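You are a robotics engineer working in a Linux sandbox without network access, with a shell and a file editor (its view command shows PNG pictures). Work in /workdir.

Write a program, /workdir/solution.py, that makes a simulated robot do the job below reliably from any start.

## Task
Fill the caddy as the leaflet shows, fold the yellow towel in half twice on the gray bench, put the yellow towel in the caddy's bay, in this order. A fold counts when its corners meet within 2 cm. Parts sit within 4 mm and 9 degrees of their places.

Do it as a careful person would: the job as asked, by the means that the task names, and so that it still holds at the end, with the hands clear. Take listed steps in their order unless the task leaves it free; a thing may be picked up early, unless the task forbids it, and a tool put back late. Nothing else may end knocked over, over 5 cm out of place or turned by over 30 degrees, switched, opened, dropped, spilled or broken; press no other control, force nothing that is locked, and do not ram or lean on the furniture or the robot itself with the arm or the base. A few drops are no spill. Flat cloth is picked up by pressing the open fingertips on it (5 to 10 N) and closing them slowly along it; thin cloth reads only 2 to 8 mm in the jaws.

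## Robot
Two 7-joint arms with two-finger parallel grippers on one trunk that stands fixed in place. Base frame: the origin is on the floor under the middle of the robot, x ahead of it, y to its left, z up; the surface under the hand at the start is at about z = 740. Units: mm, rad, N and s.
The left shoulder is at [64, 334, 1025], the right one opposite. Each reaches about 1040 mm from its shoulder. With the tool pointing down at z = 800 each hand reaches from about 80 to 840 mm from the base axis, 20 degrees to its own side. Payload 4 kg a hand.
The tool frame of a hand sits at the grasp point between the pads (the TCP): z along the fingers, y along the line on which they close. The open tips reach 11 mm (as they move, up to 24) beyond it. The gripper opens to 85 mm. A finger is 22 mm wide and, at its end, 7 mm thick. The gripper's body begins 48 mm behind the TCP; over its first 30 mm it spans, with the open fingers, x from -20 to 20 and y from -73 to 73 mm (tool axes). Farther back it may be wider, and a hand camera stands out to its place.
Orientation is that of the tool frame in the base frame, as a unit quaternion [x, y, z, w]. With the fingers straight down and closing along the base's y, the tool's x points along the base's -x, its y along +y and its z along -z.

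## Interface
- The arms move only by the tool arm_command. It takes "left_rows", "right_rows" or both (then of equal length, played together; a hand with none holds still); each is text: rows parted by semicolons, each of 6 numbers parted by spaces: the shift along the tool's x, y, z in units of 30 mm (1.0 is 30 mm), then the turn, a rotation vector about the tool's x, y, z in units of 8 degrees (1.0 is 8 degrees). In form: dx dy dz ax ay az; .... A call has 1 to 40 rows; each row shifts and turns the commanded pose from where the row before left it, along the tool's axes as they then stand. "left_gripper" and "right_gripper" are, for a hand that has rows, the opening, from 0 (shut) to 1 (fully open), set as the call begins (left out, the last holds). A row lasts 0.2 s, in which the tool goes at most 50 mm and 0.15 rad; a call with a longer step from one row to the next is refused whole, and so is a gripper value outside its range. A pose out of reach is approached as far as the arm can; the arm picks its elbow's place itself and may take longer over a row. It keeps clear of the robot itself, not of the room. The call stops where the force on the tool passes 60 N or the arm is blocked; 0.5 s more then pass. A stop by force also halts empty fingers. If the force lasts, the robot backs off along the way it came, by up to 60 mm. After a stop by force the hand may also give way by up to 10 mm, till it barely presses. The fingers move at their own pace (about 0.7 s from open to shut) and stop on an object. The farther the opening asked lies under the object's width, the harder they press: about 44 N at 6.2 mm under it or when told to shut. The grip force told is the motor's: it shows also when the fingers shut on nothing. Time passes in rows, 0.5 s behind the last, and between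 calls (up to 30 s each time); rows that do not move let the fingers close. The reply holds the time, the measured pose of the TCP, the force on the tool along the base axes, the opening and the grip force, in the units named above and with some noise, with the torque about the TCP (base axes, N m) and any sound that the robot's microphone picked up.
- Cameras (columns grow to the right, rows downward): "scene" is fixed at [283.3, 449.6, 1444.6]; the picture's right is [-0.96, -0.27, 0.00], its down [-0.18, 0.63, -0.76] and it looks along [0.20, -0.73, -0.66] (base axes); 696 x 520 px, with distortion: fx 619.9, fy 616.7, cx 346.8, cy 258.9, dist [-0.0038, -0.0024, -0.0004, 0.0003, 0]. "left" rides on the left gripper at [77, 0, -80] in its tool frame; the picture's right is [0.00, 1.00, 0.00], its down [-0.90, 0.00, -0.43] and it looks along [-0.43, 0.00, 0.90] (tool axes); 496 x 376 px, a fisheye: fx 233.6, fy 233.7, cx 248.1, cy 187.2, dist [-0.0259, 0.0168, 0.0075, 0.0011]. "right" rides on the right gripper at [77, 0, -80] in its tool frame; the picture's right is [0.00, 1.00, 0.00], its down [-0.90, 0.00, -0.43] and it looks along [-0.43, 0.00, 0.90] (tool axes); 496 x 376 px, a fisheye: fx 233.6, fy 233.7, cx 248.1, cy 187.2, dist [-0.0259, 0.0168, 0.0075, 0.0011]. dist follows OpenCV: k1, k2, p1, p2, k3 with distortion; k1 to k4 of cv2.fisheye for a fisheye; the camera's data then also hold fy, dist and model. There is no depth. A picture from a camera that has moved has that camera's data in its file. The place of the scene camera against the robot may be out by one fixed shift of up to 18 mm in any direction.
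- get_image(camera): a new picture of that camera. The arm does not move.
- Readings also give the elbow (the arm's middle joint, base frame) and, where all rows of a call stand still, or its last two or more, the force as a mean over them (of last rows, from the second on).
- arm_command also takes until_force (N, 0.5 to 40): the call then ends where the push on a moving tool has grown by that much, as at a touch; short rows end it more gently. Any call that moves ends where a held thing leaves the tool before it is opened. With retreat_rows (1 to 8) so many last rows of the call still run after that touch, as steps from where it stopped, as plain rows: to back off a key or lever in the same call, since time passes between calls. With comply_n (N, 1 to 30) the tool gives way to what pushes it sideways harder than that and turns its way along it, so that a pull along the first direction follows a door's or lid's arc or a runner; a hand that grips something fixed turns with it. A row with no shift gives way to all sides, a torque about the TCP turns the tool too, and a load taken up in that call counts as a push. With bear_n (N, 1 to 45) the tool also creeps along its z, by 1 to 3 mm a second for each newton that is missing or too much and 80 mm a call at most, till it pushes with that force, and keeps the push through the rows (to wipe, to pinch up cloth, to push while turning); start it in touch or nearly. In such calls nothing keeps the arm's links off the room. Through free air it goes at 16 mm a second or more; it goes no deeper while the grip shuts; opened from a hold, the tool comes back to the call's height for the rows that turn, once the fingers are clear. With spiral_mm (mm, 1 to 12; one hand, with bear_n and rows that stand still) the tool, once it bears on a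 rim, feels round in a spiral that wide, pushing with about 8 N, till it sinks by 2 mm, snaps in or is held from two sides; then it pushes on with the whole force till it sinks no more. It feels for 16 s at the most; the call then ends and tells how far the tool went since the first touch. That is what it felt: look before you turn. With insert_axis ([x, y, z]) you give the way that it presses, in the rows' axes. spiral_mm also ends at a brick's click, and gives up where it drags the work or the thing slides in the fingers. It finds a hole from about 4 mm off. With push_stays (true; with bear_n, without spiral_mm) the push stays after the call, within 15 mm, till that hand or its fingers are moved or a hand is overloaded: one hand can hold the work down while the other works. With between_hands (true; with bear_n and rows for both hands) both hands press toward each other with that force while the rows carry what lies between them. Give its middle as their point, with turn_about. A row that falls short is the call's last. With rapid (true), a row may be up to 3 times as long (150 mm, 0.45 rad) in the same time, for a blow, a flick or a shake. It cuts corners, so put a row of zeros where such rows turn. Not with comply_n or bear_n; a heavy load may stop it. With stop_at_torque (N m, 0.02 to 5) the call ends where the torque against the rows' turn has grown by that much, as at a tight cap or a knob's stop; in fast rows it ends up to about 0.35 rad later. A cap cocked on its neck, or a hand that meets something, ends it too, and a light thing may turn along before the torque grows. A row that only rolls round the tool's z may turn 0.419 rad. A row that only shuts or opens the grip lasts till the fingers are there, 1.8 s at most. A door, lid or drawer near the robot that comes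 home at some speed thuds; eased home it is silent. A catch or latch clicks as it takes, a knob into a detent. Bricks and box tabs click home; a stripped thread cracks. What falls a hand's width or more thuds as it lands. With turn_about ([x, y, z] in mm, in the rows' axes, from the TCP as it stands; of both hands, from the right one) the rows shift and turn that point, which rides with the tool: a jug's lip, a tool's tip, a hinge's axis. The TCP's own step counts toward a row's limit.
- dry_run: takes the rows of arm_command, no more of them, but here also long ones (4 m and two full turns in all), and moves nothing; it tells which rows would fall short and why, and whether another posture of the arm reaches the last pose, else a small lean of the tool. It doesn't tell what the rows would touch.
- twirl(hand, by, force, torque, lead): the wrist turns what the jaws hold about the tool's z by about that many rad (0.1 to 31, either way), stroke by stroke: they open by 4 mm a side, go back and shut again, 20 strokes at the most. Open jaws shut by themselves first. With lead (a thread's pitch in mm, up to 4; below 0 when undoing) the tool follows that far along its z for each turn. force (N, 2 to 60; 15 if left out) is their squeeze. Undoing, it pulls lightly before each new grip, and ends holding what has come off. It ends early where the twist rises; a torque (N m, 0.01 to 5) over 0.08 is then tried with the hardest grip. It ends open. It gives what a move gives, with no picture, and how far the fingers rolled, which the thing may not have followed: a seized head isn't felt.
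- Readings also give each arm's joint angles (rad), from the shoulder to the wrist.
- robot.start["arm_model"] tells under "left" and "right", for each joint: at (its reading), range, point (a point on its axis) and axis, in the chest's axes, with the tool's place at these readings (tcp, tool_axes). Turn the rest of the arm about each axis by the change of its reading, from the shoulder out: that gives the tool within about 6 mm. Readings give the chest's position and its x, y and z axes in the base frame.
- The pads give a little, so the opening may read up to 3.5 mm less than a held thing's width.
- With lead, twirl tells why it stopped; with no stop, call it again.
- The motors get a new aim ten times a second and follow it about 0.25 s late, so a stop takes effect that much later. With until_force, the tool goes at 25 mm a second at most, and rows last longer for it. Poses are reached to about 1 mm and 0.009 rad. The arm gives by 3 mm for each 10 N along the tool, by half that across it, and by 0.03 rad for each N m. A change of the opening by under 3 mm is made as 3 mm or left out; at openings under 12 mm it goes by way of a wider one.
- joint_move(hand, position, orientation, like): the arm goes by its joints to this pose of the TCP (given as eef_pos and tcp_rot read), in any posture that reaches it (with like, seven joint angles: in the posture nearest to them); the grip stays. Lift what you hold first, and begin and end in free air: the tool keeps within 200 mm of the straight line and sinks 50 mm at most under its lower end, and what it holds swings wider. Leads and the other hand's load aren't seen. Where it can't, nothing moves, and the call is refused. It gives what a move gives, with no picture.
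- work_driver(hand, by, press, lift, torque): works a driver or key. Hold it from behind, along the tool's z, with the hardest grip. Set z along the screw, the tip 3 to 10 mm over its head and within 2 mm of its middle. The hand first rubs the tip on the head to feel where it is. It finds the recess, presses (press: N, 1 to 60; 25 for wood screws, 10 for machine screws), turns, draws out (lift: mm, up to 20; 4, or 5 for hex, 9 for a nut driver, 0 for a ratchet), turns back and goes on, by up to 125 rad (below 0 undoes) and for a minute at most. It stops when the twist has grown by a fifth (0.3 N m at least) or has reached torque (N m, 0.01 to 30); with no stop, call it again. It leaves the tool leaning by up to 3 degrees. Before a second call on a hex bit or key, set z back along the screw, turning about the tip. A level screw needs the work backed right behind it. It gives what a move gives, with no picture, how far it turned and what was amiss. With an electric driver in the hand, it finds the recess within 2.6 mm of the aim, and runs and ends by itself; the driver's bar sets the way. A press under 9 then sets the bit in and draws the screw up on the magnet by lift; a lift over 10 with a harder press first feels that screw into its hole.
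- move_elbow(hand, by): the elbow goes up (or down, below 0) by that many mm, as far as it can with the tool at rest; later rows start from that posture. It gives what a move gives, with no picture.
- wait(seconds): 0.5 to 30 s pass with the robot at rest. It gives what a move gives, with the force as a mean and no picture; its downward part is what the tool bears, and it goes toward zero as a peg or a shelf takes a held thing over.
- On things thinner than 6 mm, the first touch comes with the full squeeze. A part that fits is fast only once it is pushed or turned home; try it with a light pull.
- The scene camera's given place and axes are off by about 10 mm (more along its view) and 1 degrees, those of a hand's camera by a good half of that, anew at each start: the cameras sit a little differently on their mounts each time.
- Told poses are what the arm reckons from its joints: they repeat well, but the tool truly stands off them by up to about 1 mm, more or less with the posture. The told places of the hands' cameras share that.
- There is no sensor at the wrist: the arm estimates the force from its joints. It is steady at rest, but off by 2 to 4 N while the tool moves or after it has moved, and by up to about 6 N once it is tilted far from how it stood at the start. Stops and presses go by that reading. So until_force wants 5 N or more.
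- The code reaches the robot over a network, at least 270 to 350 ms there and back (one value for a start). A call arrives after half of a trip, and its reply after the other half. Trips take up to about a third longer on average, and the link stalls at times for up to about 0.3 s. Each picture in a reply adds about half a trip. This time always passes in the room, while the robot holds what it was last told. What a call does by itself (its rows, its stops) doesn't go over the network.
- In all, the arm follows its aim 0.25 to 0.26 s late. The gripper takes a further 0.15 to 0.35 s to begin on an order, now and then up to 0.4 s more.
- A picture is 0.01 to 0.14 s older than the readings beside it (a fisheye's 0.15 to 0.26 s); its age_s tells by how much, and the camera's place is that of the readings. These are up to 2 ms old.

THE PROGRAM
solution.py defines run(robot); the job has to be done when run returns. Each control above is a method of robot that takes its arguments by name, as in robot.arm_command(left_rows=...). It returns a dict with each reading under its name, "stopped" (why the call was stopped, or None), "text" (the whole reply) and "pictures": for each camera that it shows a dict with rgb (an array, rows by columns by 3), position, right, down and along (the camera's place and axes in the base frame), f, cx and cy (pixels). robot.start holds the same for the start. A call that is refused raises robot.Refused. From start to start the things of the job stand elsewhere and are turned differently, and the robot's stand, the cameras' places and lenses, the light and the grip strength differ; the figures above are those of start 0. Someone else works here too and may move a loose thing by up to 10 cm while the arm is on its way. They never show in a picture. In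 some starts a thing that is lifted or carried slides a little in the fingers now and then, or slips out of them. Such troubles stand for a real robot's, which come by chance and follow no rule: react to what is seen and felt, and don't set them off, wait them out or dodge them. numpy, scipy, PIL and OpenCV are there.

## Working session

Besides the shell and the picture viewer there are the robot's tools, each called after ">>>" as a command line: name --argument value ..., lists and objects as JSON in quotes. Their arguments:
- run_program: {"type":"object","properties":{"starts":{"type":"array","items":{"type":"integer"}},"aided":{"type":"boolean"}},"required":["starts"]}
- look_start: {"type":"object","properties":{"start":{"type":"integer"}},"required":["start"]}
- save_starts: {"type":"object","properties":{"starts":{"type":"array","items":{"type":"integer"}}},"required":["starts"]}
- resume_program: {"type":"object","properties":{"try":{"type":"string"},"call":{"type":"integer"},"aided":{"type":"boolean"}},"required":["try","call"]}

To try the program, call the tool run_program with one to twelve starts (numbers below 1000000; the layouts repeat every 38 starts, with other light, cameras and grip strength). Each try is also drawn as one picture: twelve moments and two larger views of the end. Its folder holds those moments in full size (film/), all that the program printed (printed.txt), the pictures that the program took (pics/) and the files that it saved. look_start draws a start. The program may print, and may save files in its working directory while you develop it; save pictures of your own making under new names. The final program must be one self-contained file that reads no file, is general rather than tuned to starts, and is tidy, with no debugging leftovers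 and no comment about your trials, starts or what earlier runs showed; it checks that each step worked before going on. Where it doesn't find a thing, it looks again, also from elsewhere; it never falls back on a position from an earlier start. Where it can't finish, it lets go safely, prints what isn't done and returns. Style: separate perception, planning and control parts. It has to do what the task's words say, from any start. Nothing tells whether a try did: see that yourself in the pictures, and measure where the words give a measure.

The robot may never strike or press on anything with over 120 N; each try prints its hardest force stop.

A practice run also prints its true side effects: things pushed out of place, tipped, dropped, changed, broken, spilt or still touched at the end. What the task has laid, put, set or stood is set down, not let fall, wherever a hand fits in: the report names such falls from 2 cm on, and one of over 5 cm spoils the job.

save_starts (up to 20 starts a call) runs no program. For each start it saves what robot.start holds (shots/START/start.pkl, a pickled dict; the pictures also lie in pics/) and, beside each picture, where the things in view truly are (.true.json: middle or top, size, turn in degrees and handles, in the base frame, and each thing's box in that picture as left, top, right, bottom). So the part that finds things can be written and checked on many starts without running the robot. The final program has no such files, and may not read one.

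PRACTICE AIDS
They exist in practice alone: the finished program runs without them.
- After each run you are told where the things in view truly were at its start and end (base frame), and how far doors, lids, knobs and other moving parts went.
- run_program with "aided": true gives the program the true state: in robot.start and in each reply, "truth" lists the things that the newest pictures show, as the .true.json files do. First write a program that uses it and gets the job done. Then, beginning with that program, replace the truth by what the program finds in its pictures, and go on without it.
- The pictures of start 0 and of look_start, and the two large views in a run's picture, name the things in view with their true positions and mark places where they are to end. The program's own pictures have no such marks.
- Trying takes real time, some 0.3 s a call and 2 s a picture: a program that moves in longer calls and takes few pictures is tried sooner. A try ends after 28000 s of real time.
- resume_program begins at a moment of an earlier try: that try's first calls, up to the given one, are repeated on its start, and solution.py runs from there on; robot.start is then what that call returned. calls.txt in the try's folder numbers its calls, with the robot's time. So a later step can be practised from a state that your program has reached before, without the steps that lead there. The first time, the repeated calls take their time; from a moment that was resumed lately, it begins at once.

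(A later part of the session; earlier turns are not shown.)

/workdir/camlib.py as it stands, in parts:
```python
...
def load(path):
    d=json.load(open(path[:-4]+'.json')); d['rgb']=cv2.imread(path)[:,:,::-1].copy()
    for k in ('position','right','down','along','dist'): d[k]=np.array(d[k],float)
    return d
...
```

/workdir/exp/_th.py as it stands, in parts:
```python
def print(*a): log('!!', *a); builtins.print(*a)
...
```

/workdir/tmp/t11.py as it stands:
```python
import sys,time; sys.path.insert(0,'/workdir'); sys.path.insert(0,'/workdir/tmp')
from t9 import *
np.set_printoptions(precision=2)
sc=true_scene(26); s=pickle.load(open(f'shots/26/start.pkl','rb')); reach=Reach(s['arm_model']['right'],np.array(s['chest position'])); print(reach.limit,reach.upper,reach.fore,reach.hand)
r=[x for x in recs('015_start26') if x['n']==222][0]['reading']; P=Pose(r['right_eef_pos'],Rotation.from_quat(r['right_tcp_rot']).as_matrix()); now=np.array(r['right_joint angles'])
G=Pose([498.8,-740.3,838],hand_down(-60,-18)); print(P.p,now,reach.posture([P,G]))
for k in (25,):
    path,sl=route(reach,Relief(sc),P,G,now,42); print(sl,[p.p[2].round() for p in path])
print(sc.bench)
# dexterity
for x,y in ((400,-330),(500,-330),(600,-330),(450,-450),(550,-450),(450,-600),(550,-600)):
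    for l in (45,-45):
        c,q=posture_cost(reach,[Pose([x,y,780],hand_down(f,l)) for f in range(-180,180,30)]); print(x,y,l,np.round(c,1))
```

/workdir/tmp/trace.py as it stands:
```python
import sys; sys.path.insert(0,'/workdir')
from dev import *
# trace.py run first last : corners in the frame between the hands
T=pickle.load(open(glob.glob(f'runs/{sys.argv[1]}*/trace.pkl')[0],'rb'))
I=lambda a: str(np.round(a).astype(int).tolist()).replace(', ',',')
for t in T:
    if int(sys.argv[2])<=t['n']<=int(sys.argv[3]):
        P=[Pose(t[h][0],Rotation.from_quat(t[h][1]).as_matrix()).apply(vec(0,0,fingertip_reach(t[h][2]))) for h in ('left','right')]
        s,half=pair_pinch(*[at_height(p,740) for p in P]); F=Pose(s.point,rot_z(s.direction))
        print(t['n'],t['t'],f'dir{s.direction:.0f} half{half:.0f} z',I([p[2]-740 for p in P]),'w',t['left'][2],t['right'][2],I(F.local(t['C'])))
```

View /workdir/tmp/m.png

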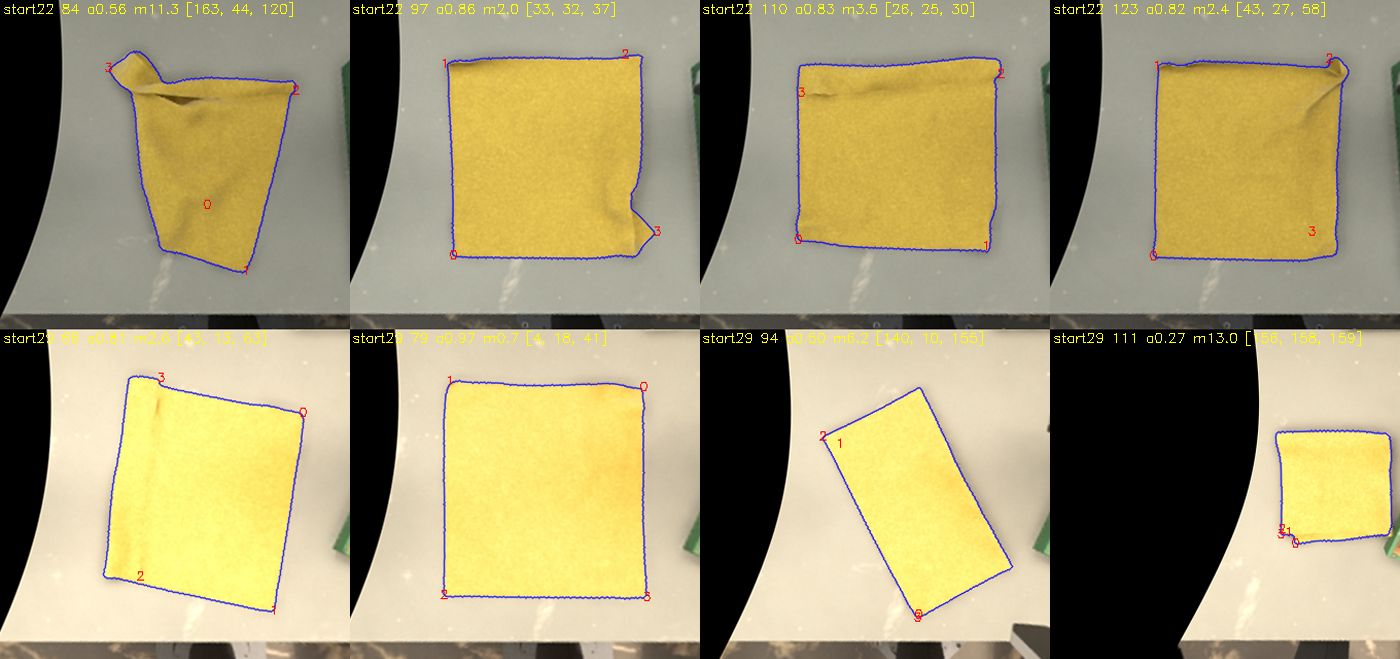

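```bash
cd /workdir; for r in runs/03[3-9]* runs/04*; do if grep -q "fold_strip\|fold_sheet" $r/log.txt 2>/dev/null; then echo "== $r"; grep "^!!" $r/log.txt | grep -A3 "STEP fold_\|STEP stow" | cut -c1-220; fi; done; ls exp; ls runs | tr '\n' ' '
```

```text
== runs/040_start8
!! STEP fold_sheet #107 t465.0
!!   pinch l w2.5 at[194,310] corner 114 r w2.5 at[174,29] corner 118
!!   panel#121 f1 [597,51] 26 L [333.9 311.3] W [140.5 157.8] stray [17,19,4,16] blunt [17,19,5,1] C [[-169,47,8],[-145,82,4],[171,58,1],[145,73,2]] [30,42]
!! FAILED 
== runs/041_start8
!! STEP fold_sheet #2 t467.0
!!   pinch l w2.9 at[192,310] corner 113 r w7.6 at[174,30] corner 123
!!   panel#15 f1 [597,44] 28 L [313.4 317. ] W [130.7 135.7] stray [3,4,3,7] blunt [5,1,2,1] C [[-150,66,20],[-155,51,12],[159,62,1],[159,64,2]] [2,17]
!! STEP fold_strip #15 t502.5
!!   pinch l w4.0 at[183,160] corner 124 r w3.6 at[228,68] corner 167
!!   panel#30 f2 [607,-13] 1 L [171.3 158.2] W [148.1 143.9] stray [9,10,6,6] blunt [3,12,2,9] C [[-75,72,14],[-88,57,9],[-79,69,3],[-56,74,1]] [37]
!! STEP stow #30 t548.6
!!   pinch r w4.4 at[222,60] corner 102
!!   panel#41 f2 [720,-322] -8 L [155.5 136.8] W [159.3 138.1] stray [9,8,16,9] blunt [11,7,0,4] C [[72,60,21],[57,77,18],[66,78,10],[68,61,7]] [23]
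!! DONE 23 [[129,65,21],[115,82,18],[124,82,10],[125,65,7]]
== runs/042_start7
!! STEP fold_sheet #15 t234.1
!!   pinch l w2.5 at[196,274] corner 141 r w2.5 at[222,12] corner 129
!!   panel#30 f1 [538,75] 28 L [296.4 292.1] W [156.7 153.9] stray [8,7,3,2] blunt [2,11,0,3] C [[150,77,4],[-146,68,1],[-150,46,1],[146,41,1]] [22,36]
!! STEP fold_strip #30 t274.2
!!   pinch l w4.0 at[169,177] corner 114 r w4.0 at[228,67] corner 160
!!   panel#43 f2 [502,63] -1 L [154.2 144.1] W [153.2 162.2] stray [10,9,4,4] blunt [1,15,2,5] C [[-53,83,1],[-66,67,14],[-67,64,4],[-58,74,16]] [24]
!! FAILED 
== runs/043_start8
!! STEP fold_sheet #2 t467.0
!!   pinch l w2.5 at[193,310] corner 119 r w7.6 at[174,29] corner 123
!!   panel#17 f1 [596,45] 26 L [314.2 314.9] W [149.8 130. ] stray [4,5,7,4] blunt [6,2,4,3] C [[-158,58,9],[-159,64,6],[157,73,1],[156,67,4]] [7,7]
!! STEP fold_strip #17 t506.7
!!   pinch l w4.4 at[182,164] corner 123 r w4.0 at[232,67] corner 175
!!   panel#30 f2 [552,43] 1 L [156.2 160.1] W [145.3 144.5] stray [3,7,7,3] blunt [4,3,10,2] C [[-79,66,14],[-76,70,9],[-76,72,4],[-66,73,1]] [20]
!! STEP stow #30 t546.3
!!   pinch r w7.2 at[165,117] corner 99
!!   panel#41 f2 [715,-318] -1 L [148.9 154.2] W [121.  146.1] stray [4,9,9,4] blunt [4,4,13,1] C [[72,62,21],[75,59,18],[78,60,12],[75,59,9]] [13]
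!! DONE 13 [[116,78,21],[119,76,18],[122,77,12],[119,76,9]]
== runs/044_start7
!! STEP fold_sheet #15 t234.1
!!   pinch l w2.9 at[194,283] corner 129 r w2.5 at[218,19] corner 129
!!   panel#30 f1 [543,73] 27 L [293.3 297.3] W [142.4 158.4] stray [5,4,5,5] blunt [1,6,1,3] C [[151,70,4],[-143,75,3],[-146,72,5],[149,56,1]] [5,14]
!! STEP open_out #30 t273.8
== runs/046_start29
!! STEP fold_sheet #79 t195.3
!!   pinch l w2.3 at[219,289] corner 135 r w2.3 at[216,27] corner 140
!!   panel#94 f1 m0.24 [539,15] 27 L [295.7 290.7] W [157.6 157.5] stray [3,2,3,2] blunt [1,4,1,1] C [[-148,73,1],[128,61,1],[148,80,4],[-150,77,2]] [4,27]
!! STEP fold_strip #94 t235.1
!!   pinch l w11.3 at[170,178] corner 103 r w3.5 at[232,66] corner 160
!!   panel#111 f2 m0.98 [565,-86] 1 L [162.5 147.1] W [158.8 157.4] stray [14,14,4,3] blunt [2,17,5,6] C [[-84,61,5],[-65,67,12],[-64,81,1],[-68,78,13]] [29]
!! STEP stow #111 t281.0
!!   pinch r w7.2 at[227,26] corner 89
!!   panel#124 f2 m1.30 [618,-330] -21 L [153.8 154.3] W [154.2 114.6] stray [9,8,7,9] blunt [12,1,2,2] C [[58,76,14],[66,57,18],[77,61,7],[70,64,21]] [26]
!! DONE 26 [[101,92,14],[111,73,18],[122,78,7],[115,80,21]]
_fh.py
_par.py
_th.py
_tw.py
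data1.py
fill.py
full.py
prof.py
steps.py
t1.py
t10.py
t11.py
t2.py
t3.py
t4.py
t5.py
t6.py
t7.py
t8.py
t9.py
tr.py
tw.py
003_start0 004_start0 004_start11 004_start7 005_start0 005_start11 005_start7 006_start0 006_start11 006_start7 007_start0 007_start11 007_start7 008_start0 008_start11 008_start14 008_start7 009_start7 010_start7 011_start0 011_start13 011_start18 011_start2 011_start21 011_start26 011_start29 011_start30 011_start31 011_start4 011_start8 011_start9 012_start29 013_start29 014_start11 015_start0 015_start11 015_start26 015_start9 016_start0 016_start9 017_start0 017_start11 017_start26 017_start9 018_start7 019_start7 020_start7 021_start7 022_start7 023_start7 024_start7 025_start7 026_start7 027_start7 028_start7 029_start7 030_start7 031_start7 032_start7 033_start7 034_start7 035_start13 035_start21 035_start30 035_start7 036_start13 036_start21 036_start30 036_start7 037_start20 037_start21 037_start7 037_start8 038_start20 038_start21 038_start7 038_start8 039_start8 040_start8 041_start8 042_start7 043_start8 044_start7 045_start13 045_start26 045_start3 045_start9 046_start13 046_start22 046_start29 046_start3 
```

```bash
cd /workdir; python3 tmp/trace.py 041_start8 0 42; echo; python3 tmp/trace.py 043_start8 0 42;  echo; python3 tmp/trace.py 042_start7 0 44
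```

```text
1 467.0 dir6 half196 z [251,296] w 27.6 84.7 [[-139,-271,7],[152,-311,1],[187,-12,25],[-88,40,2]]
3 470.1 dir6 half237 z [251,99] w 27.6 50.0 [[-144,-228,7],[146,-271,1],[184,28,25],[-89,83,2]]
4 472.6 dir-4 half142 z [100,100] w 49.6 50.0 [[-143,-157,7],[150,-149,1],[135,152,25],[-144,158,2]]
5 473.9 dir-4 half141 z [53,53] w 49.6 50.0 [[-144,-157,7],[150,-149,1],[135,152,25],[-144,158,2]]
6 476.7 dir-4 half142 z [8,7] w 49.6 50.0 [[-143,-157,7],[150,-149,1],[135,152,25],[-144,159,2]]
7 478.8 dir-4 half142 z [2,1] w 50.4 50.4 [[-144,-157,7],[149,-149,1],[134,152,25],[-145,158,2]]
8 481.8 dir-4 half140 z [5,2] w 2.9 7.6 [[-122,-157,7],[130,-149,1],[109,165,17],[-120,158,2]]
9 487.2 dir-61 half142 z [177,175] w 2.5 3.2 [[7,-157,56],[9,-158,53],[26,150,50],[-18,156,55]]
10 491.6 dir-62 half142 z [10,12] w 2.5 3.2 [[-119,-149,21],[-105,-154,13],[-115,161,1],[-117,161,2]]
11 493.8 dir-62 half142 z [10,12] w 16.3 16.3 [[-121,-150,20],[-106,-154,12],[-117,160,1],[-119,160,2]]
12 496.2 dir-59 half138 z [105,102] w 16.3 16.3 [[-138,-139,20],[-124,-144,12],[-117,170,1],[-119,170,2]]
13 499.6 dir-1 half256 z [250,102] w 16.3 16.3 [[-74,-140,20],[-71,-155,12],[198,6,1],[197,8,2]]
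14 502.5 dir8 half215 z [249,228] w 16.3 85.1 [[-138,-163,20],[-137,-179,12],[155,-63,1],[154,-61,2]]
16 508.2 dir14 half223 z [249,100] w 16.3 70.5 [[-174,-140,20],[-175,-155,12],[127,-69,1],[127,-67,2]]
17 511.1 dir26 half54 z [99,100] w 69.9 70.5 [[-154,62,20],[-157,48,12],[156,72,1],[156,74,2]]
18 512.4 dir25 half54 z [53,54] w 69.9 70.5 [[-154,61,20],[-158,47,12],[155,73,1],[155,75,2]]
19 515.2 dir25 half54 z [8,8] w 69.9 70.5 [[-153,62,19],[-157,48,12],[155,70,1],[156,71,3]]
20 517.3 dir25 half53 z [3,3] w 70.9 71.6 [[-156,64,17],[-158,48,12],[154,70,1],[155,71,3]]
21 523.3 dir26 half51 z [3,3] w 4.0 5.1 [[-124,68,10],[-128,55,5],[124,66,1],[124,66,3]]
22 525.3 dir26 half51 z [3,3] w 4.0 5.1 [[-125,68,10],[-129,55,5],[123,67,1],[124,67,3]]
23 526.9 dir26 half51 z [3,3] w 4.0 3.6 [[-125,68,10],[-129,54,5],[123,68,1],[124,68,3]]
24 531.7 dir1 half54 z [188,186] w 4.0 3.6 [[-25,74,67],[-21,57,54],[-15,67,60],[10,73,63]]
25 535.4 dir-0 half55 z [13,12] w 4.0 3.6 [[-125,74,14],[-134,57,10],[-123,71,2],[-100,74,1]]
26 537.7 dir-1 half54 z [13,12] w 16.0 15.6 [[-126,75,14],[-134,57,10],[-124,72,2],[-100,75,1]]
27 540.0 dir-2 half60 z [105,104] w 16.0 15.6 [[-89,20,14],[-95,2,10],[-86,17,2],[-63,21,1]]
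28 543.0 dir12 half231 z [250,104] w 16.0 15.6 [[-68,-132,14],[-78,-148,10],[-65,-136,2],[-42,-137,1]]
29 548.6 dir-1 half223 z [249,168] w 16.0 85.1 [[21,-148,14],[8,-163,9],[17,-151,3],[40,-145,1]]
31 551.4 dir17 half231 z [249,99] w 16.0 85.1 [[-93,-128,14],[-110,-138,9],[-98,-130,3],[-75,-132,1]]
32 552.9 dir17 half231 z [249,52] w 16.0 85.1 [[-94,-128,14],[-111,-138,9],[-98,-129,3],[-75,-132,1]]
33 555.7 dir17 half231 z [249,8] w 16.0 85.1 [[-94,-128,14],[-110,-138,9],[-98,-129,3],[-75,-131,1]]
34 557.8 dir17 half231 z [250,3] w 16.0 85.7 [[-94,-128,14],[-111,-138,9],[-99,-129,3],[-75,-132,1]]
35 562.6 dir13 half226 z [249,3] w 16.0 4.4 [[-64,-140,16],[-83,-145,10],[-73,-136,3],[-50,-137,1]]
36 571.5 dir14 half402 z [249,10] w 16.0 4.4 [[98,-354,22],[93,-333,19],[101,-336,11],[96,-352,7]]
37 572.5 dir14 half402 z [249,10] w 16.0 4.4 [[98,-354,22],[93,-334,19],[101,-336,11],[96,-352,7]]
38 574.8 dir14 half402 z [249,23] w 16.0 85.1 [[103,-348,21],[96,-326,18],[105,-330,10],[99,-346,7]]
39 577.1 dir14 half402 z [249,115] w 16.0 85.1 [[103,-348,21],[96,-327,18],[105,-330,10],[100,-346,7]]
40 580.5 dir13 half420 z [249,165] w 16.0 85.1 [[115,-328,21],[108,-307,18],[117,-310,10],[112,-327,7]]

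1 467.0 dir6 half195 z [251,297] w 27.6 84.7 [[-139,-271,7],[151,-311,1],[187,-12,25],[-88,40,2]]
3 470.1 dir6 half237 z [251,99] w 27.6 50.0 [[-144,-227,7],[146,-271,1],[184,28,25],[-89,83,2]]
4 472.6 dir-4 half141 z [99,100] w 49.6 50.0 [[-143,-157,7],[150,-149,1],[135,152,25],[-144,158,2]]
5 473.8 dir-4 half142 z [53,54] w 49.6 50.0 [[-144,-157,7],[150,-149,1],[135,152,25],[-145,158,2]]
6 476.8 dir-4 half142 z [8,8] w 49.6 50.0 [[-143,-157,7],[150,-148,1],[134,153,25],[-145,158,2]]
7 478.9 dir-4 half142 z [2,1] w 50.4 50.7 [[-144,-157,7],[149,-149,1],[134,152,25],[-145,158,2]]
8 484.9 dir-4 half141 z [2,3] w 2.9 7.6 [[-122,-155,7],[124,-151,1],[121,162,19],[-118,161,2]]
9 486.9 dir-4 half141 z [2,3] w 4.0 7.6 [[-122,-155,7],[124,-151,1],[122,162,18],[-118,161,2]]
10 488.3 dir-4 half141 z [2,3] w 2.5 7.6 [[-122,-155,7],[124,-151,1],[121,161,18],[-118,161,2]]
11 493.0 dir-62 half141 z [154,152] w 2.5 2.5 [[7,-156,31],[9,-153,19],[35,154,30],[-4,158,36]]
12 496.6 dir-62 half142 z [13,12] w 2.5 2.5 [[-119,-155,9],[-125,-156,6],[-124,161,1],[-118,160,4]]
13 498.1 dir-62 half142 z [12,12] w 15.6 16.3 [[-119,-154,9],[-126,-156,6],[-124,161,1],[-118,160,4]]
14 500.5 dir-59 half138 z [106,103] w 15.6 16.3 [[-138,-142,9],[-144,-143,6],[-123,173,1],[-117,171,4]]
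15 503.9 dir-1 half258 z [249,103] w 15.6 16.3 [[-77,-144,9],[-82,-139,6],[196,13,1],[198,7,4]]
16 506.7 dir9 half220 z [250,227] w 15.6 85.1 [[-145,-162,9],[-149,-156,6],[151,-54,1],[152,-61,4]]
18 512.4 dir14 half225 z [250,100] w 15.6 70.5 [[-179,-142,9],[-182,-136,6],[126,-61,1],[126,-68,4]]
19 515.3 dir26 half57 z [100,100] w 70.5 70.5 [[-158,61,9],[-159,68,6],[157,78,1],[156,71,4]]
20 516.7 dir26 half58 z [53,54] w 70.5 70.5 [[-158,61,9],[-160,67,6],[156,77,1],[156,70,4]]
21 519.8 dir26 half58 z [8,8] w 70.5 70.5 [[-158,60,9],[-160,67,6],[156,77,1],[155,71,4]]
22 521.8 dir26 half57 z [3,3] w 71.6 72.0 [[-159,62,9],[-160,68,6],[156,76,1],[156,70,4]]
23 525.5 dir27 half55 z [3,2] w 4.4 4.0 [[-124,69,7],[-126,71,6],[124,76,1],[122,71,4]]
24 530.1 dir-0 half58 z [154,152] w 4.4 4.0 [[-38,71,37],[-35,73,37],[-13,76,29],[6,74,33]]
25 533.6 dir1 half58 z [12,11] w 4.4 4.0 [[-126,70,13],[-123,74,9],[-122,76,4],[-113,77,1]]
26 535.1 dir1 half59 z [11,11] w 15.6 16.0 [[-127,70,13],[-124,74,9],[-124,76,3],[-114,77,1]]
27 537.6 dir-0 half62 z [102,103] w 15.6 16.0 [[-142,71,14],[-139,75,9],[-139,77,4],[-129,78,1]]
28 540.6 dir12 half232 z [250,103] w 15.6 16.0 [[-110,-71,14],[-106,-68,9],[-106,-66,4],[-96,-67,1]]
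29 546.3 dir1 half223 z [250,168] w 15.6 85.1 [[-50,-97,14],[-47,-93,9],[-47,-91,4],[-37,-90,1]]
31 548.8 dir12 half196 z [250,101] w 15.6 85.1 [[-106,-109,14],[-102,-106,9],[-102,-104,4],[-92,-105,1]]
32 550.0 dir12 half196 z [250,53] w 15.6 85.1 [[-106,-109,14],[-102,-106,9],[-102,-104,4],[-92,-105,1]]
33 552.9 dir12 half196 z [250,7] w 15.6 84.7 [[-106,-109,14],[-102,-106,9],[-101,-104,4],[-91,-105,1]]
34 555.0 dir12 half196 z [250,3] w 15.6 85.7 [[-106,-109,13],[-102,-106,9],[-102,-104,4],[-92,-105,1]]
35 559.8 dir7 half193 z [250,3] w 15.6 7.2 [[-76,-121,13],[-71,-116,9],[-70,-114,3],[-60,-114,1]]
36 568.7 dir15 half384 z [250,19] w 15.6 6.8 [[89,-331,23],[91,-336,17],[94,-336,12],[91,-336,9]]
37 570.3 dir15 half400 z [250,9] w 15.6 6.8 [[89,-343,22],[91,-346,17],[94,-346,12],[91,-346,9]]
38 572.6 dir15 half400 z [250,22] w 15.6 85.1 [[93,-332,21],[95,-336,18],[99,-336,12],[95,-336,9]]
39 574.9 dir14 half400 z [250,114] w 15.6 85.1 [[94,-332,21],[96,-336,18],[99,-336,12],[96,-336,9]]
40 578.3 dir13 half420 z [250,167] w 15.6 85.1 [[107,-311,21],[110,-315,18],[113,-314,12],[110,-315,9]]

1 201.4 dir6 half195 z [252,297] w 27.9 85.1 [[212,-39,1],[166,-315,9],[-107,-317,7],[-106,-22,3]]
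3 204.2 dir-5 half253 z [252,101] w 27.9 27.9 [[254,65,1],[264,-214,9],[-4,-271,7],[-61,19,3]]
4 206.9 dir5 half133 z [99,100] w 27.9 27.9 [[308,134,1],[267,-142,9],[-7,-150,7],[-11,146,3]]
5 208.1 dir5 half133 z [53,53] w 27.9 27.9 [[308,133,1],[266,-143,9],[-8,-150,7],[-11,145,3]]
6 210.9 dir5 half133 z [8,8] w 27.9 27.9 [[308,134,1],[267,-143,9],[-7,-150,7],[-10,146,3]]
7 213.0 dir5 half133 z [1,0] w 27.9 28.3 [[306,134,1],[265,-143,9],[-7,-149,8],[-12,145,3]]
8 214.8 dir5 half132 z [1,1] w 1.5 2.1 [[293,141,1],[268,-148,15],[0,-141,15],[-1,145,4]]
9 219.6 dir0 half133 z [341,339] w 1.5 2.1 [[-41,119,36],[-21,-164,67],[1,-144,354],[0,146,345]]
10 224.9 dir0 half133 z [10,13] w 1.5 2.1 [[-300,118,4],[-262,-172,1],[1,-142,28],[-1,145,13]]
11 226.5 dir0 half133 z [10,13] w 27.6 27.9 [[-300,119,4],[-261,-172,1],[13,-147,25],[10,141,19]]
12 228.8 dir0 half134 z [104,109] w 27.6 27.9 [[-300,119,4],[-262,-172,1],[35,-149,5],[16,143,1]]
13 231.6 dir25 half263 z [250,108] w 27.6 27.9 [[-170,91,4],[-255,-190,1],[26,-291,5],[128,-17,1]]
14 234.1 dir8 half204 z [250,297] w 27.6 85.1 [[-112,-10,4],[-110,-304,1],[187,-318,5],[205,-26,1]]
16 236.9 dir12 half250 z [250,99] w 27.6 50.4 [[-127,45,4],[-147,-248,1],[149,-284,5],[187,6,1]]
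17 239.4 dir6 half133 z [99,100] w 49.6 50.4 [[-157,148,4],[-146,-146,1],[152,-150,5],[160,142,1]]
18 240.7 dir6 half133 z [53,53] w 49.6 50.4 [[-157,147,4],[-146,-146,1],[152,-151,5],[160,141,1]]
19 243.5 dir6 half133 z [7,8] w 49.6 50.4 [[-157,147,4],[-145,-146,1],[153,-150,5],[160,142,1]]
20 245.6 dir6 half133 z [2,1] w 50.0 50.7 [[-156,147,4],[-146,-146,1],[152,-151,5],[160,142,1]]
21 251.6 dir6 half132 z [2,1] w 2.9 2.5 [[-140,147,4],[-128,-147,1],[140,-150,2],[140,145,1]]
22 253.5 dir6 half132 z [2,1] w 3.6 2.5 [[-141,147,4],[-128,-147,1],[140,-150,2],[141,145,1]]
23 255.0 dir6 half132 z [2,1] w 2.5 2.5 [[-141,147,4],[-128,-147,1],[140,-150,2],[141,145,1]]
24 260.4 dir-62 half132 z [187,186] w 2.5 2.5 [[-34,143,48],[2,-142,57],[5,-148,45],[17,145,46]]
25 264.1 dir-62 half132 z [12,12] w 2.5 2.5 [[-144,147,4],[-132,-148,1],[-111,-153,1],[-108,144,1]]
26 265.5 dir-62 half132 z [12,12] w 16.3 16.3 [[-143,147,4],[-132,-148,1],[-110,-153,1],[-107,144,1]]
27 268.0 dir-60 half130 z [106,102] w 16.3 16.3 [[-149,156,4],[-150,-140,1],[-128,-145,1],[-114,151,1]]
28 271.3 dir-0 half254 z [250,102] w 16.3 16.3 [[172,18,4],[-84,-130,1],[-78,-151,1],[186,-15,1]]
29 274.2 dir8 half213 z [250,227] w 16.3 85.1 [[135,-46,4],[-139,-155,1],[-136,-177,1],[144,-80,1]]
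31 279.6 dir14 half224 z [250,100] w 16.3 69.9 [[109,-46,4],[-175,-128,1],[-174,-150,1],[115,-81,1]]
32 282.5 dir28 half65 z [101,100] w 70.5 69.9 [[150,81,4],[-146,71,1],[-151,49,1],[146,46,1]]
33 283.7 dir28 half65 z [53,53] w 70.5 69.9 [[149,82,4],[-147,70,1],[-151,49,1],[146,47,1]]
34 286.6 dir27 half65 z [8,8] w 70.5 69.9 [[149,83,4],[-147,69,1],[-151,48,1],[146,47,1]]
35 288.6 dir28 half64 z [3,2] w 71.2 71.2 [[149,81,4],[-147,71,1],[-151,50,1],[146,46,1]]
36 294.6 dir28 half62 z [3,2] w 4.0 4.0 [[115,84,4],[-114,70,1],[-120,50,1],[116,48,1]]
37 299.5 dir-0 half65 z [179,176] w 4.0 4.0 [[14,81,61],[-9,66,70],[-1,58,58],[-15,58,60]]
38 303.1 dir-0 half65 z [14,11] w 3.6 4.0 [[-98,84,1],[-110,71,13],[-112,64,1],[-102,78,14]]
39 304.8 dir-0 half67 z [13,11] w 15.6 16.0 [[-98,83,1],[-111,67,14],[-112,64,4],[-103,74,16]]
40 307.2 dir-0 half70 z [103,100] w 15.6 16.0 [[-116,85,1],[-129,69,14],[-130,66,4],[-121,76,16]]
41 310.1 dir13 half236 z [251,100] w 15.6 16.0 [[-78,-59,1],[-94,-72,14],[-96,-74,4],[-85,-67,16]]
42 315.8 dir0 half222 z [251,167] w 15.6 85.1 [[-13,-82,1],[-26,-98,14],[-27,-101,4],[-18,-91,16]]
```

```bash
cd /workdir; head -50 exp/t3.py exp/t5.py exp/t7.py exp/t9.py exp/t11.py | cut -c1-220; python3 - <<'E'
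import json,glob
d=json.load(open(glob.glob('shots/0/**/*scene*.true.json',recursive=True)[0]))
for t in (d if isinstance(d,list) else d.get('things',d)):
    if 'towel' in str(t): print(t)
E
```

```text
==> exp/t3.py <==
def run(robot):
    spy = Spy(robot); rig = Rig(spy); L, R = rig.left, rig.right; X = vec(1, 0, 0)
    L.look(); g = edge_poses(*edge_of(corners(spy), X), X)
    L.regroup(g[0].at_height(950)); go1(R, g[1].at_height(900))
    pinch2(rig, g); Y = 140; W = distance(g[0].p, g[1].p)
    both(rig, [pair(610, Y, 800, W), pair(450, Y, 980, W), pair(330, Y, 1075, W)], step=25, settle=4, opening=0); state(spy, rig, 'hang'); R.look()
    both(rig, [pair(370, Y, 1040, W), pair(690, Y, 790, W, 15), pair(720, Y, 770, W, 15)], step=25, settle=1); state(spy, rig, 'laid'); R.look()
    still2(rig, 1, 28); overview(spy, rig, 'lay1', 560, Y)
    g = edge_poses(*edge_of(corners(spy), -X), -X); W = distance(g[0].p, g[1].p)
    both(rig, [tuple(p.at_height(900) for p in g)], opening=28); pinch2(rig, g); x = g[0].p[0]
    both(rig, [pair(x, Y, 800, W), pair(x + 30, Y, 980, W), pair(330, Y, 1075, W)], step=25, settle=4, opening=0); state(spy, rig, 'hang'); R.look()
    both(rig, [pair(370, Y, 1040, W), pair(690, Y, 790, W, 15), pair(720, Y, 785, W, 15)], step=25, settle=1); R.look(); state(spy, rig, 'laid')
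    e = edge_poses(*edge_of(corners(spy), -X), -X, 44, 0, z=772); s = L.aim, R.aim; print('target', e[0].p, e[1].p)
    mid = tuple(Pose(at_height((a.p + b.p) / 2, 765 + 125), b.R) for a, b in zip(s, e))
    both(rig, [mid, tuple(p.shifted(12 * UP) for p in e), e], step=20, settle=2); R.look(); state(spy, rig, 'folded')
    still2(rig, 1, 28); state(spy, rig, 'opened'); R.look(); L.look()
    overview(spy, rig, 'fold1', 500, Y)

==> exp/t5.py <==
def run(robot):
    spy = Spy(robot); rig = Rig(spy); L, R = rig.left, rig.right
    R.look()
    go1(L, Pose([450, 560, 1000], hand_down(90)))
    trials = [(110, 85, 7, 13), (200, 60, 7, 13), (110, 60, 20, 13), (200, 85, 7, 4), (155, 45, 35, 13)]
    for k, (y, op, force, side) in enumerate(trials):
        g = Pose([456 + side, y, 748], hand_down(-180)).backed(fingertip_reach(op))
        go1(R, [g.at_height(850), g], op)
        R.hold_still(6, bear_n=force); z = R.pose.p[2]; R.hold_still(1, 0, bear_n=force); print('pinch', y, op, force, side, z, R.width)
        R.move(g.at_height(810), step=15, opening=0); R.look(); state(spy, rig, '  up')
        R.move(g.at_height(773), step=15)
        R.hold_still(1, op)
        R.move(g.at_height(840), step=15); R.look(); state(spy, rig, '  after')

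==> exp/t7.py <==
def run(robot):
    spy = Spy(robot); rig = Rig(spy); L, R = rig.left, rig.right; X = vec(1, 0, 0); Y = vec(0, 1, 0)
    R.look(); C = corners(spy); xm = 547; yl, yr = 121 - 14, -9 + 9; W = yl - yr; yc = (yl + yr) / 2; op = 70; S = (0, -8)
    g = pr([xm, yc, 748 + fingertip_reach(op)], 0, W, 0, S)
    both(rig, [pr([xm, yc, 900], 0, W + 160, 0, S), pr([xm, yc, 850], 0, W, 0, S), g], opening=op, step=30)
    still2(rig, 6, bear_n=10); still2(rig, 1, 0, bear_n=10); print('pinch', L.width, R.width, L.pose.p, R.pose.p); L.look(); state(spy, rig, 'pinched')
    P = lambda x, z, lean=0: tuple(p.backed(24) for p in pr([x, yc, z], 0, W, lean, S))
    both(rig, [P(xm - 20, 850), P(460, 905), P(320, 905), P(320, 830)], step=20, settle=3, opening=0); state(spy, rig, 'hang'); L.look()
    both(rig, [P(400, 790, -20), P(480, 765, -35), P(550, 755, -35)], step=15, settle=2); state(spy, rig, 'laid'); L.look()
    still2(rig, 1, 16); state(spy, rig, 'opened')
    both(rig, [(L.aim.backed(40), R.aim.backed(40))], step=8)
    look_over(spy, rig, 'fold2', [480, yc]); print('spread', spread(spy))

==> exp/t9.py <==
def run(robot):
    spy = Spy(robot); rig = Rig(spy); L, R = rig.left, rig.right; X = vec(1, 0, 0); Y = vec(0, 1, 0)
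    R.look(); C = corners(spy); yl, yr = 125 - 16, -9 + 10; W = yl - yr; yc = (yl + yr) / 2; op = 50; S = (0, -8)
    P = lambda x, z, lean=0: tuple(p.backed(24) for p in pr([x, yc, z], 0, W, lean, S))
    x = 396 - 4 + op / 2
    both(rig, [pr([x, yc, 900], 0, W + 160, 0, S), P(x, 850)], opening=op)
    sweep_pinch(rig, P(x, 744), X, op, 10); L.look(); state(spy, rig, 'pinched')
    both(rig, [P(x + 20, 780), P(x + 40, 960), P(320, 1060), P(320, 970)], step=25, settle=3, opening=0); state(spy, rig, 'hang'); L.look()
    both(rig, [P(480, 880, 10), P(690, 790, 15)], step=25, settle=1); state(spy, rig, 'laid'); L.look()
    C = corners(spy); e = C[np.argsort(C[:, 0])[:2]].mean(axis=0); xe = e[0] + 38
    both(rig, [P((690 + xe) / 2, 860), P(xe, 765), P(xe, 756)], step=20, settle=2); state(spy, rig, 'folded'); L.look()
    still2(rig, 1, op); state(spy, rig, 'opened'); L.look()
    look_over(spy, rig, 'fold2', [xe + 50, yc]); print('spread', spread(spy))

==> exp/t11.py <==
def run(robot):
    spy = Spy(robot); rig = Rig(spy); L, R = rig.left, rig.right; X = vec(1, 0, 0)
    v = R.look(); cad = Pose([610, -217, 740], rot_z(6))
    xe, yc = 569, 58
    op = 85
    def rel(tag):
        C = corners(spy); t = R.pose; f = unit(at_height(t.R[:, 1], 0)); print(tag, R.width, (np.c_[(C - t.p) @ f, (C - t.p) @ np.cross(UP, f), C[:, 2]]).round().astype(int).tolist(), spread(spy))
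    H = lambda p, z, f, lean=0: Pose(at_height(p, z), rot_z(f) @ rot_y(-lean) @ hand_down(90)).backed(24)
    p = vec(xe + 4 - op / 2, yc, 0)
    go1(R, H(p, 850, 0), op); R.move(H(p, 740, 0), step=25); R.hold_still(6, bear_n=10); rel('down')
    rig.play({R: between(R.aim, R.aim.shifted(-0.5 * (op - 4) * X), 18)}, 0, 1, bear_n=10); R.look(); rel('pinched')
    p = R.pose.p; B = lambda y: cad.apply(vec(55, y, 0))
    R.move(H(p + 15 * X, 752, 0), step=10, opening=0); rel('up')
    R.move(H(p + [80, 10, 0], 752, -20), H(p + [130, 0, 0], 752, -55), H(B(235), 752, -84), step=12); R.look(); rel('turned')
    R.move(H(B(205), 790, -84), H(B(130), 795, -84), step=15); R.look(); rel('at rim')
    R.move(H(B(60), 790, -84), H(B(30), 775, -84), H(B(-12), 756, -84), step=15, settle=2); R.look(); rel('in')
    R.set_opening(op); R.shift(40 * UP, step=10); R.look(); R.move(H(B(0), 930, -84), opening=85); R.look(); rel('end')
{'name': 'yellow towel', 'centre': [590.0, 35.0, 759.0], 'corners': [[517.0, -13.0, 764.0], [636.0, -60.0, 741.0], [706.0, 59.0, 741.0], [504.0, 102.0, 760.0]], 'top_z': 795.0, 'own_corners': [[549.0, 31.0, 741.0], [504.0, 102.0, 760.0], [660.0, 35.0, 741.0], [636.0, -60.0, 741.0]], 'lies_open': 0.27, 'box': [127, 359, 278, 468]}
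```

```bash
cd /workdir; for r in runs/02[0-9]* runs/03[0-4]*; do echo "== $r $(head -c 0 /dev/null)"; cut -c1-210 $r/printed.txt | head -24; done | head -230
```

```text
== runs/020_start7 
== runs/021_start7 
== runs/022_start7 
== runs/023_start7 
== runs/024_start7 
== runs/025_start7 
== runs/026_start7 
== runs/027_start7 
== runs/028_start7 
== runs/029_start7 
== runs/030_start7 
== runs/031_start7 
== runs/032_start7 
== runs/033_start7 
== runs/034_start7 
```

```bash
cd /workdir; for r in runs/02[2-9]* runs/03[0-3]*; do echo "== $r"; grep -v "^  #\|^#" $r/log.txt | cut -c1-170 | head -22; done | head -220
```

```text
== runs/022_start7
!! pinch (np.float64(765.2), np.float64(761.7)) 1.5 6.5
!! 10 [(36, -4, 13, 5), (50, -4, 13, 3.5)] w 1.5 5.5 C [[448, 32, 794], [452, 34, 781], [442, 316, 741], [462, 317, 805]] [0.47]
!!    after w 35.5 50.0 C [[446, 18, 754], [448, 12, 741], [441, 316, 741], [456, 325, 742]] [0.51]
!! pinch (np.float64(760.8), np.float64(760.0)) 4.0 3.6
!! 7 [(62, -3, 13, 0), (62, 8, 13, 0)] w 3.6 3.6 C [[447, 48, 771], [439, 24, 741], [442, 299, 786], [456, 292, 795]] [0.46]
!! SHORT ["right hand out of reach, approached as far as the arm can: row 1 (row 1: the arm can't take that pose from this posture; short by 0.0 mm and 0.052 rad)"]
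!!    after w 61.6 61.9 C [[445, 43, 745], [438, 21, 741], [443, 319, 742], [452, 315, 748]] [0.5]
!! pinch (np.float64(763.4), np.float64(763.5)) 3.2 7.2
!! 25 [(40, -3, 13, 0), (40, -3, 13, 3)] w 3.2 0.0 C [[424, 71, 745], [427, 36, 741], [438, 308, 780], [449, 307, 792]] [0.47]
!!    after w 40.1 40.1 C [[424, 71, 745], [427, 36, 741], [440, 333, 743], [448, 334, 748]] [0.49]
!! pinch (np.float64(753.7), np.float64(753.2)) 10.1 3.6
!! 7 [(82, -3, 13, 0), (82, 8, 13, 0)] w 10.4 4.0 C [[429, 95, 800], [427, 85, 770], [435, 293, 790], [445, 293, 794]] [0.38]
!!    after w 82.5 82.1 C [[428, 57, 743], [432, 47, 741], [426, 313, 741], [441, 323, 743]] [0.47]
== runs/023_start7
!! pinch 110 85 7 13 752.4 4.4
!!   up w 85.1 4.4 C [[438, 85, 746], [442, 75, 741], [432, 285, 741], [447, 283, 745]] [0.39]
!!   after w 85.1 85.1 C [[429, 91, 745], [426, 76, 741], [433, 285, 741], [448, 285, 745]] [0.43]
!! pinch 200 60 7 13 760.3 4.0
!!   up w 85.1 3.6 C [[420, 75, 742], [421, 61, 741], [412, 231, 744], [439, 234, 760]] [0.39]
!!   after w 85.1 59.7 C [[421, 75, 743], [422, 61, 741], [412, 255, 741], [431, 250, 745]] [0.41]
!! pinch 110 60 20 13 759.8 4.4
!!   up w 85.1 4.4 C [[423, 91, 782], [420, 100, 744], [412, 262, 741], [430, 254, 744]] [0.36]
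!!   after w 85.1 60.0 C [[420, 102, 754], [417, 92, 741], [412, 262, 741], [430, 255, 744]] [0.38]
!! pinch 200 85 7 4 752.4 7.6
!!   up w 85.1 4.4 C [[417, 96, 755], [411, 91, 741], [406, 201, 755], [429, 214, 790]] [0.32]
!!   after w 85.1 85.1 C [[419, 95, 755], [411, 91, 741], [411, 188, 747], [422, 217, 750]] [0.35]
!! pinch 155 45 35 13 756.6 4.0
!!   up w 85.1 3.6 C [[408, 87, 754], [404, 81, 741], [407, 184, 741], [414, 215, 747]] [0.33]
!!   after w 85.1 45.2 C [[409, 84, 752], [405, 76, 741], [407, 184, 742], [414, 215, 748]] [0.35]
== runs/024_start7
!! [3.1 2.2 3.1 2.5 3.1 2.  3.1]
!! pinch 4.4 2.1 765.9 765.7
!! SHORT ['right hand out of reach, approached as far as the arm can: row 26 (row 26: joint 6, 7 at its end (1 is at the shoulder); short by 14.0 mm and 0.087 rad)']
!! hang w 2.5 1.5 C [[386, 127, 1043], [410, 151, 760], [703, 261, 797], [653, 271, 1050]] [0.09]
!! SHORT ['right hand out of reach, approached as far as the arm can: row 1 (row 1: joint 6, 7 at its end (1 is at the shoulder); short by 14.0 mm and 0.122 rad)']
!! laid w 2.5 1.5 C [[386, 126, 1042], [409, 139, 759], [701, 253, 787], [661, 252, 1043]] [0.08]
!! target [689.6 230.7 772. ] [673.5 230.3 772. ]
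!! SHORT ['right hand out of reach, approached as far as the arm can: row 1 (row 1: joint 6, 7 at its end (1 is at the shoulder); short by 10.0 mm and 0.017 rad)']
!! folded w 2.5 1.5 C [[392, 128, 1033], [405, 137, 751], [704, 235, 773], [663, 251, 1028]] [0.09]
!! opened w 28.3 27.6 C [[373, 124, 741], [396, 137, 742], [686, 236, 741], [655, 186, 759]] [0.24]
!! SHORT ['right hand out of reach, approached as far as the arm can: row 1 (row 1: joint 6, 7 at its end (1 is at the shoulder); short by 18.0 mm and 0.0 rad)']
!! fold1 w 28.3 85.1 C [[373, 124, 741], [396, 137, 742], [686, 236, 741], [655, 186, 759]] [0.24]
== runs/025_start7
!! [3.1 2.2 3.1 2.5 3.1 2.  3.1]
!! pinch 2.5 1.1 765.9 765.7
!! hang w 2.5 0.8 C [[378, 221, 1035], [409, 220, 753], [720, 220, 787], [684, 231, 1044]] [0.09]
!! laid w 2.5 0.8 C [[380, -125, 806], [397, 144, 741], [712, 115, 741], [680, -114, 807]] [0.86]
!! target [698.   94.2 772. ] [406.9 121.  772. ]
!! folded w 2.5 0.8 C [[396, 119, 742], [399, 131, 741], [716, 122, 741], [709, 95, 748]] [0.48]
!! opened w 28.3 27.9 C [[394, 120, 742], [399, 130, 741], [714, 123, 741], [706, 106, 743]] [0.49]
!! fold1 w 28.3 85.1 C [[396, 125, 742], [399, 131, 741], [714, 123, 741], [706, 112, 745]] [0.49]
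== runs/026_start7
!! pinch 10.4 3.2 [555.1 105.  767.9] [555.5   3.7 765.9]
!! hang w 10.4 3.2 C [[427, 82, 782], [423, 65, 753], [443, 66, 757], [433, 102, 792]] [0.1]
!! laid w 10.4 3.2 C [[482, 85, 741], [459, 52, 742], [474, 58, 741], [511, 103, 755]] [0.24]
!! opened w 16.3 16.3 C [[482, 86, 741], [459, 52, 742], [474, 58, 741], [511, 104, 754]] [0.24]
!! fold2 w 16.3 85.1 C [[494, 95, 743], [466, 56, 742], [480, 61, 741], [516, 105, 754]] [0.29]
!! spread 71.02816342831905
== runs/027_start7
!! same 10.1
!! shift 9.1
!! yaw 9.1
!! tilt 3.6
!! hang w 3.6 3.2 C [[416, 105, 790], [418, 105, 771], [423, 104, 773], [433, 106, 793]] [0.09]
!! laid w 4.0 3.2 C [[492, 114, 746], [477, 108, 742], [481, 108, 741], [508, 123, 749]] [0.23]
!! opened w 15.6 16.3 C [[498, 119, 747], [482, 113, 742], [484, 112, 741], [511, 125, 750]] [0.23]
!! fold2 w 15.6 85.1 C [[508, 127, 746], [492, 123, 742], [494, 121, 741], [522, 133, 750]] [0.27]
!! spread 32.61901286060018
== runs/028_start7
!! pinch (np.float64(765.1), np.float64(764.0)) 2.5 2.1 [430.1 110.9 767.1] [430.7   3.8 765.8]
!! pinched w 2.5 2.1 C [[431, 122, 743], [427, 124, 740], [707, 128, 741], [699, 117, 744]] [0.45]
!! hang w 2.5 2.1 C [[398, 122, 1060], [361, -18, 934], [394, 51, 742], [402, 107, 775]] [0.1]
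!! laid w 2.5 2.1 C [[694, 122, 816], [629, -71, 741], [418, 41, 742], [457, 106, 758]] [0.47]
!! folded w 2.5 2.1 C [[468, 123, 749], [573, -47, 741], [414, 37, 742], [458, 111, 750]] [0.29]
!! opened w 40.5 40.1 C [[449, 122, 754], [574, -47, 741], [414, 35, 742], [454, 113, 754]] [0.3]
!! fold2 w 40.5 85.1 C [[442, 124, 744], [574, -47, 741], [414, 35, 742], [453, 115, 751]] [0.3]
!! spread 216
== runs/029_start7
!! 7 54 [(-4, 16, 0, 0.5), (-4, 16, 3, 0.5)]
!!     before R 85.1 [396, 125, 742] [399, 131, 741]  L 28.3 [706, 112, 745] [714, 123, 741]
!!     pinch  R 4.0 [443, 129, 742] [441, 128, 741]  L 4.4 [669, 108, 769] [682, 119, 741]
!!     up 12 R 2.9 [445, 125, 747] [417, 123, 741]  L 4.4 [667, 108, 775] [677, 120, 746]
!!     up 70 R 2.9 [459, 129, 813] [407, 133, 741]  L 4.4 [654, 107, 839] [664, 120, 810]
!! 15 44 [(-4, 16, 0, 0.5), (-4, 16, 0, 0)]
!!     before R 54.3 [402, 135, 745] [369, 132, 741]  L 54.0 [672, 143, 746] [680, 139, 741]
!!     pinch  R 3.6 [394, 147, 757] [394, 131, 741]  L 4.0 [645, 125, 769] [646, 139, 742]
!!     up 12 R 3.6 [392, 143, 757] [387, 128, 741]  L 4.0 [643, 127, 771] [644, 141, 744]
!!     up 70 R 3.6 [422, 143, 826] [410, 131, 810]  L 4.0 [630, 125, 839] [631, 139, 812]
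!! 7 66 [(-4, 16, 0, 0.5), (-4, 16, 0, 0)]
!!     before R 43.5 [401, 149, 750] [379, 135, 741]  L 44.1 [675, 141, 754] [675, 141, 741]
!!     pinch  R 3.6 [408, 144, 756] [405, 131, 740]  L 4.8 [615, 132, 764] [615, 140, 743]
!!     up 12 R 3.6 [405, 143, 761] [405, 130, 741]  L 4.8 [612, 132, 771] [612, 141, 750]
!!     up 70 R 3.6 [419, 145, 825] [420, 132, 804]  L 4.8 [602, 133, 836] [603, 141, 815]
!! end R 67.3 [393, 154, 746] [378, 133, 741]  L 66.3 [654, 141, 769] [651, 149, 741]
== runs/030_start7
!! pinch 10.4 3.6 [553.2 106.6 767.4] [555.3   2.6 766.2]
!! pinched w 10.4 3.6 C [[427, 125, 742], [429, 129, 741], [688, 124, 741], [678, 113, 745]] [0.41]
!! hang w 4.4 3.6 C [[416, 133, 782], [421, 135, 783], [427, 128, 775], [439, 119, 790]] [0.08]
!! laid w 4.4 3.6 C [[502, 135, 741], [510, 138, 742], [506, 134, 741], [553, 129, 748]] [0.21]
!! opened w 16.3 15.6 C [[501, 135, 741], [510, 138, 742], [506, 134, 741], [552, 130, 748]] [0.22]
!! fold2 w 16.3 85.1 C [[536, 153, 747], [532, 150, 743], [528, 146, 741], [574, 140, 749]] [0.26]
!! spread 47
== runs/031_start7
!! pinch 4.4 5.5 [549.  106.3 767.1] [550.3   2.7 766.4]
!! pinched w 4.4 5.5 C [[427, 127, 742], [428, 130, 741], [688, 125, 741], [670, 117, 743]] [0.41]
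!! hang w 4.4 3.2 C [[305, 129, 703], [311, 131, 697], [314, 126, 681], [320, 128, 701]] [0.06]
!! laid w 4.4 3.2 C [[425, 124, 748], [422, 126, 745], [408, 121, 742], [428, 133, 751]] [0.25]
!! opened w 15.6 16.0 C [[424, 124, 748], [421, 126, 746], [408, 121, 742], [427, 132, 752]] [0.25]
!! SHORT ['right hand out of reach, approached as far as the arm can: row 1 (row 1: joint 4, 6 at its end (1 is at the shoulder); short by 7.0 mm and 0.0 rad)']
!! SHORT ['right hand out of reach, approached as far as the arm can: row 1 (row 1: joint 6 at its end (1 is at the shoulder); short by 6.0 mm and 0.0 rad)']
!! fold2 w 15.6 85.1 C [[424, 124, 748], [422, 126, 746], [408, 121, 742], [428, 132, 752]] [0.27]
!! spread 25
== runs/032_start7
!! pinch (np.float64(762.1), np.float64(761.8)) 4.0 3.2 [439.9 108.3 767. ] [440.4   0.5 765.7]
!! pinched w 4.0 3.2 C [[438, 124, 745], [439, 126, 741], [706, 128, 741], [698, 117, 744]] [0.43]
!! hang w 4.0 2.9 C [[318, 124, 969], [319, 126, 965], [298, 119, 678], [321, 142, 702]] [0.06]
!! laid w 3.6 2.9 C [[687, 123, 792], [689, 125, 788], [429, 122, 745], [459, 157, 755]] [0.44]
!! folded w 3.6 2.9 C [[481, 123, 758], [482, 126, 754], [429, 122, 744], [459, 157, 755]] [0.28]
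!! opened w 50.0 50.0 C [[460, 122, 757], [461, 123, 745], [429, 122, 741], [459, 157, 755]] [0.28]
!! fold2 w 50.0 85.1 C [[460, 121, 759], [461, 123, 745], [429, 122, 741], [459, 157, 755]] [0.28]
!! spread 48
== runs/033_start7
!! crease 568.0 48.5
!! pinched w 15.6 4.0 C [[428, 130, 748], [423, 135, 746], [408, 132, 744], [428, 141, 751]] [0.24]
!! at rim w 15.6 3.6 C [[684, 31, 745], [654, 47, 747], [644, 69, 745], [662, 56, 752]] [0.25]
!! in w 15.6 3.6 C [[729, -135, 747], [698, -116, 759], [691, -107, 782], [706, -108, 771]] [0.27]
!! end w 15.6 84.7 C [[729, -135, 748], [698, -115, 759], [691, -107, 782], [706, -108, 770]] [0.28]
!! spread 58
```

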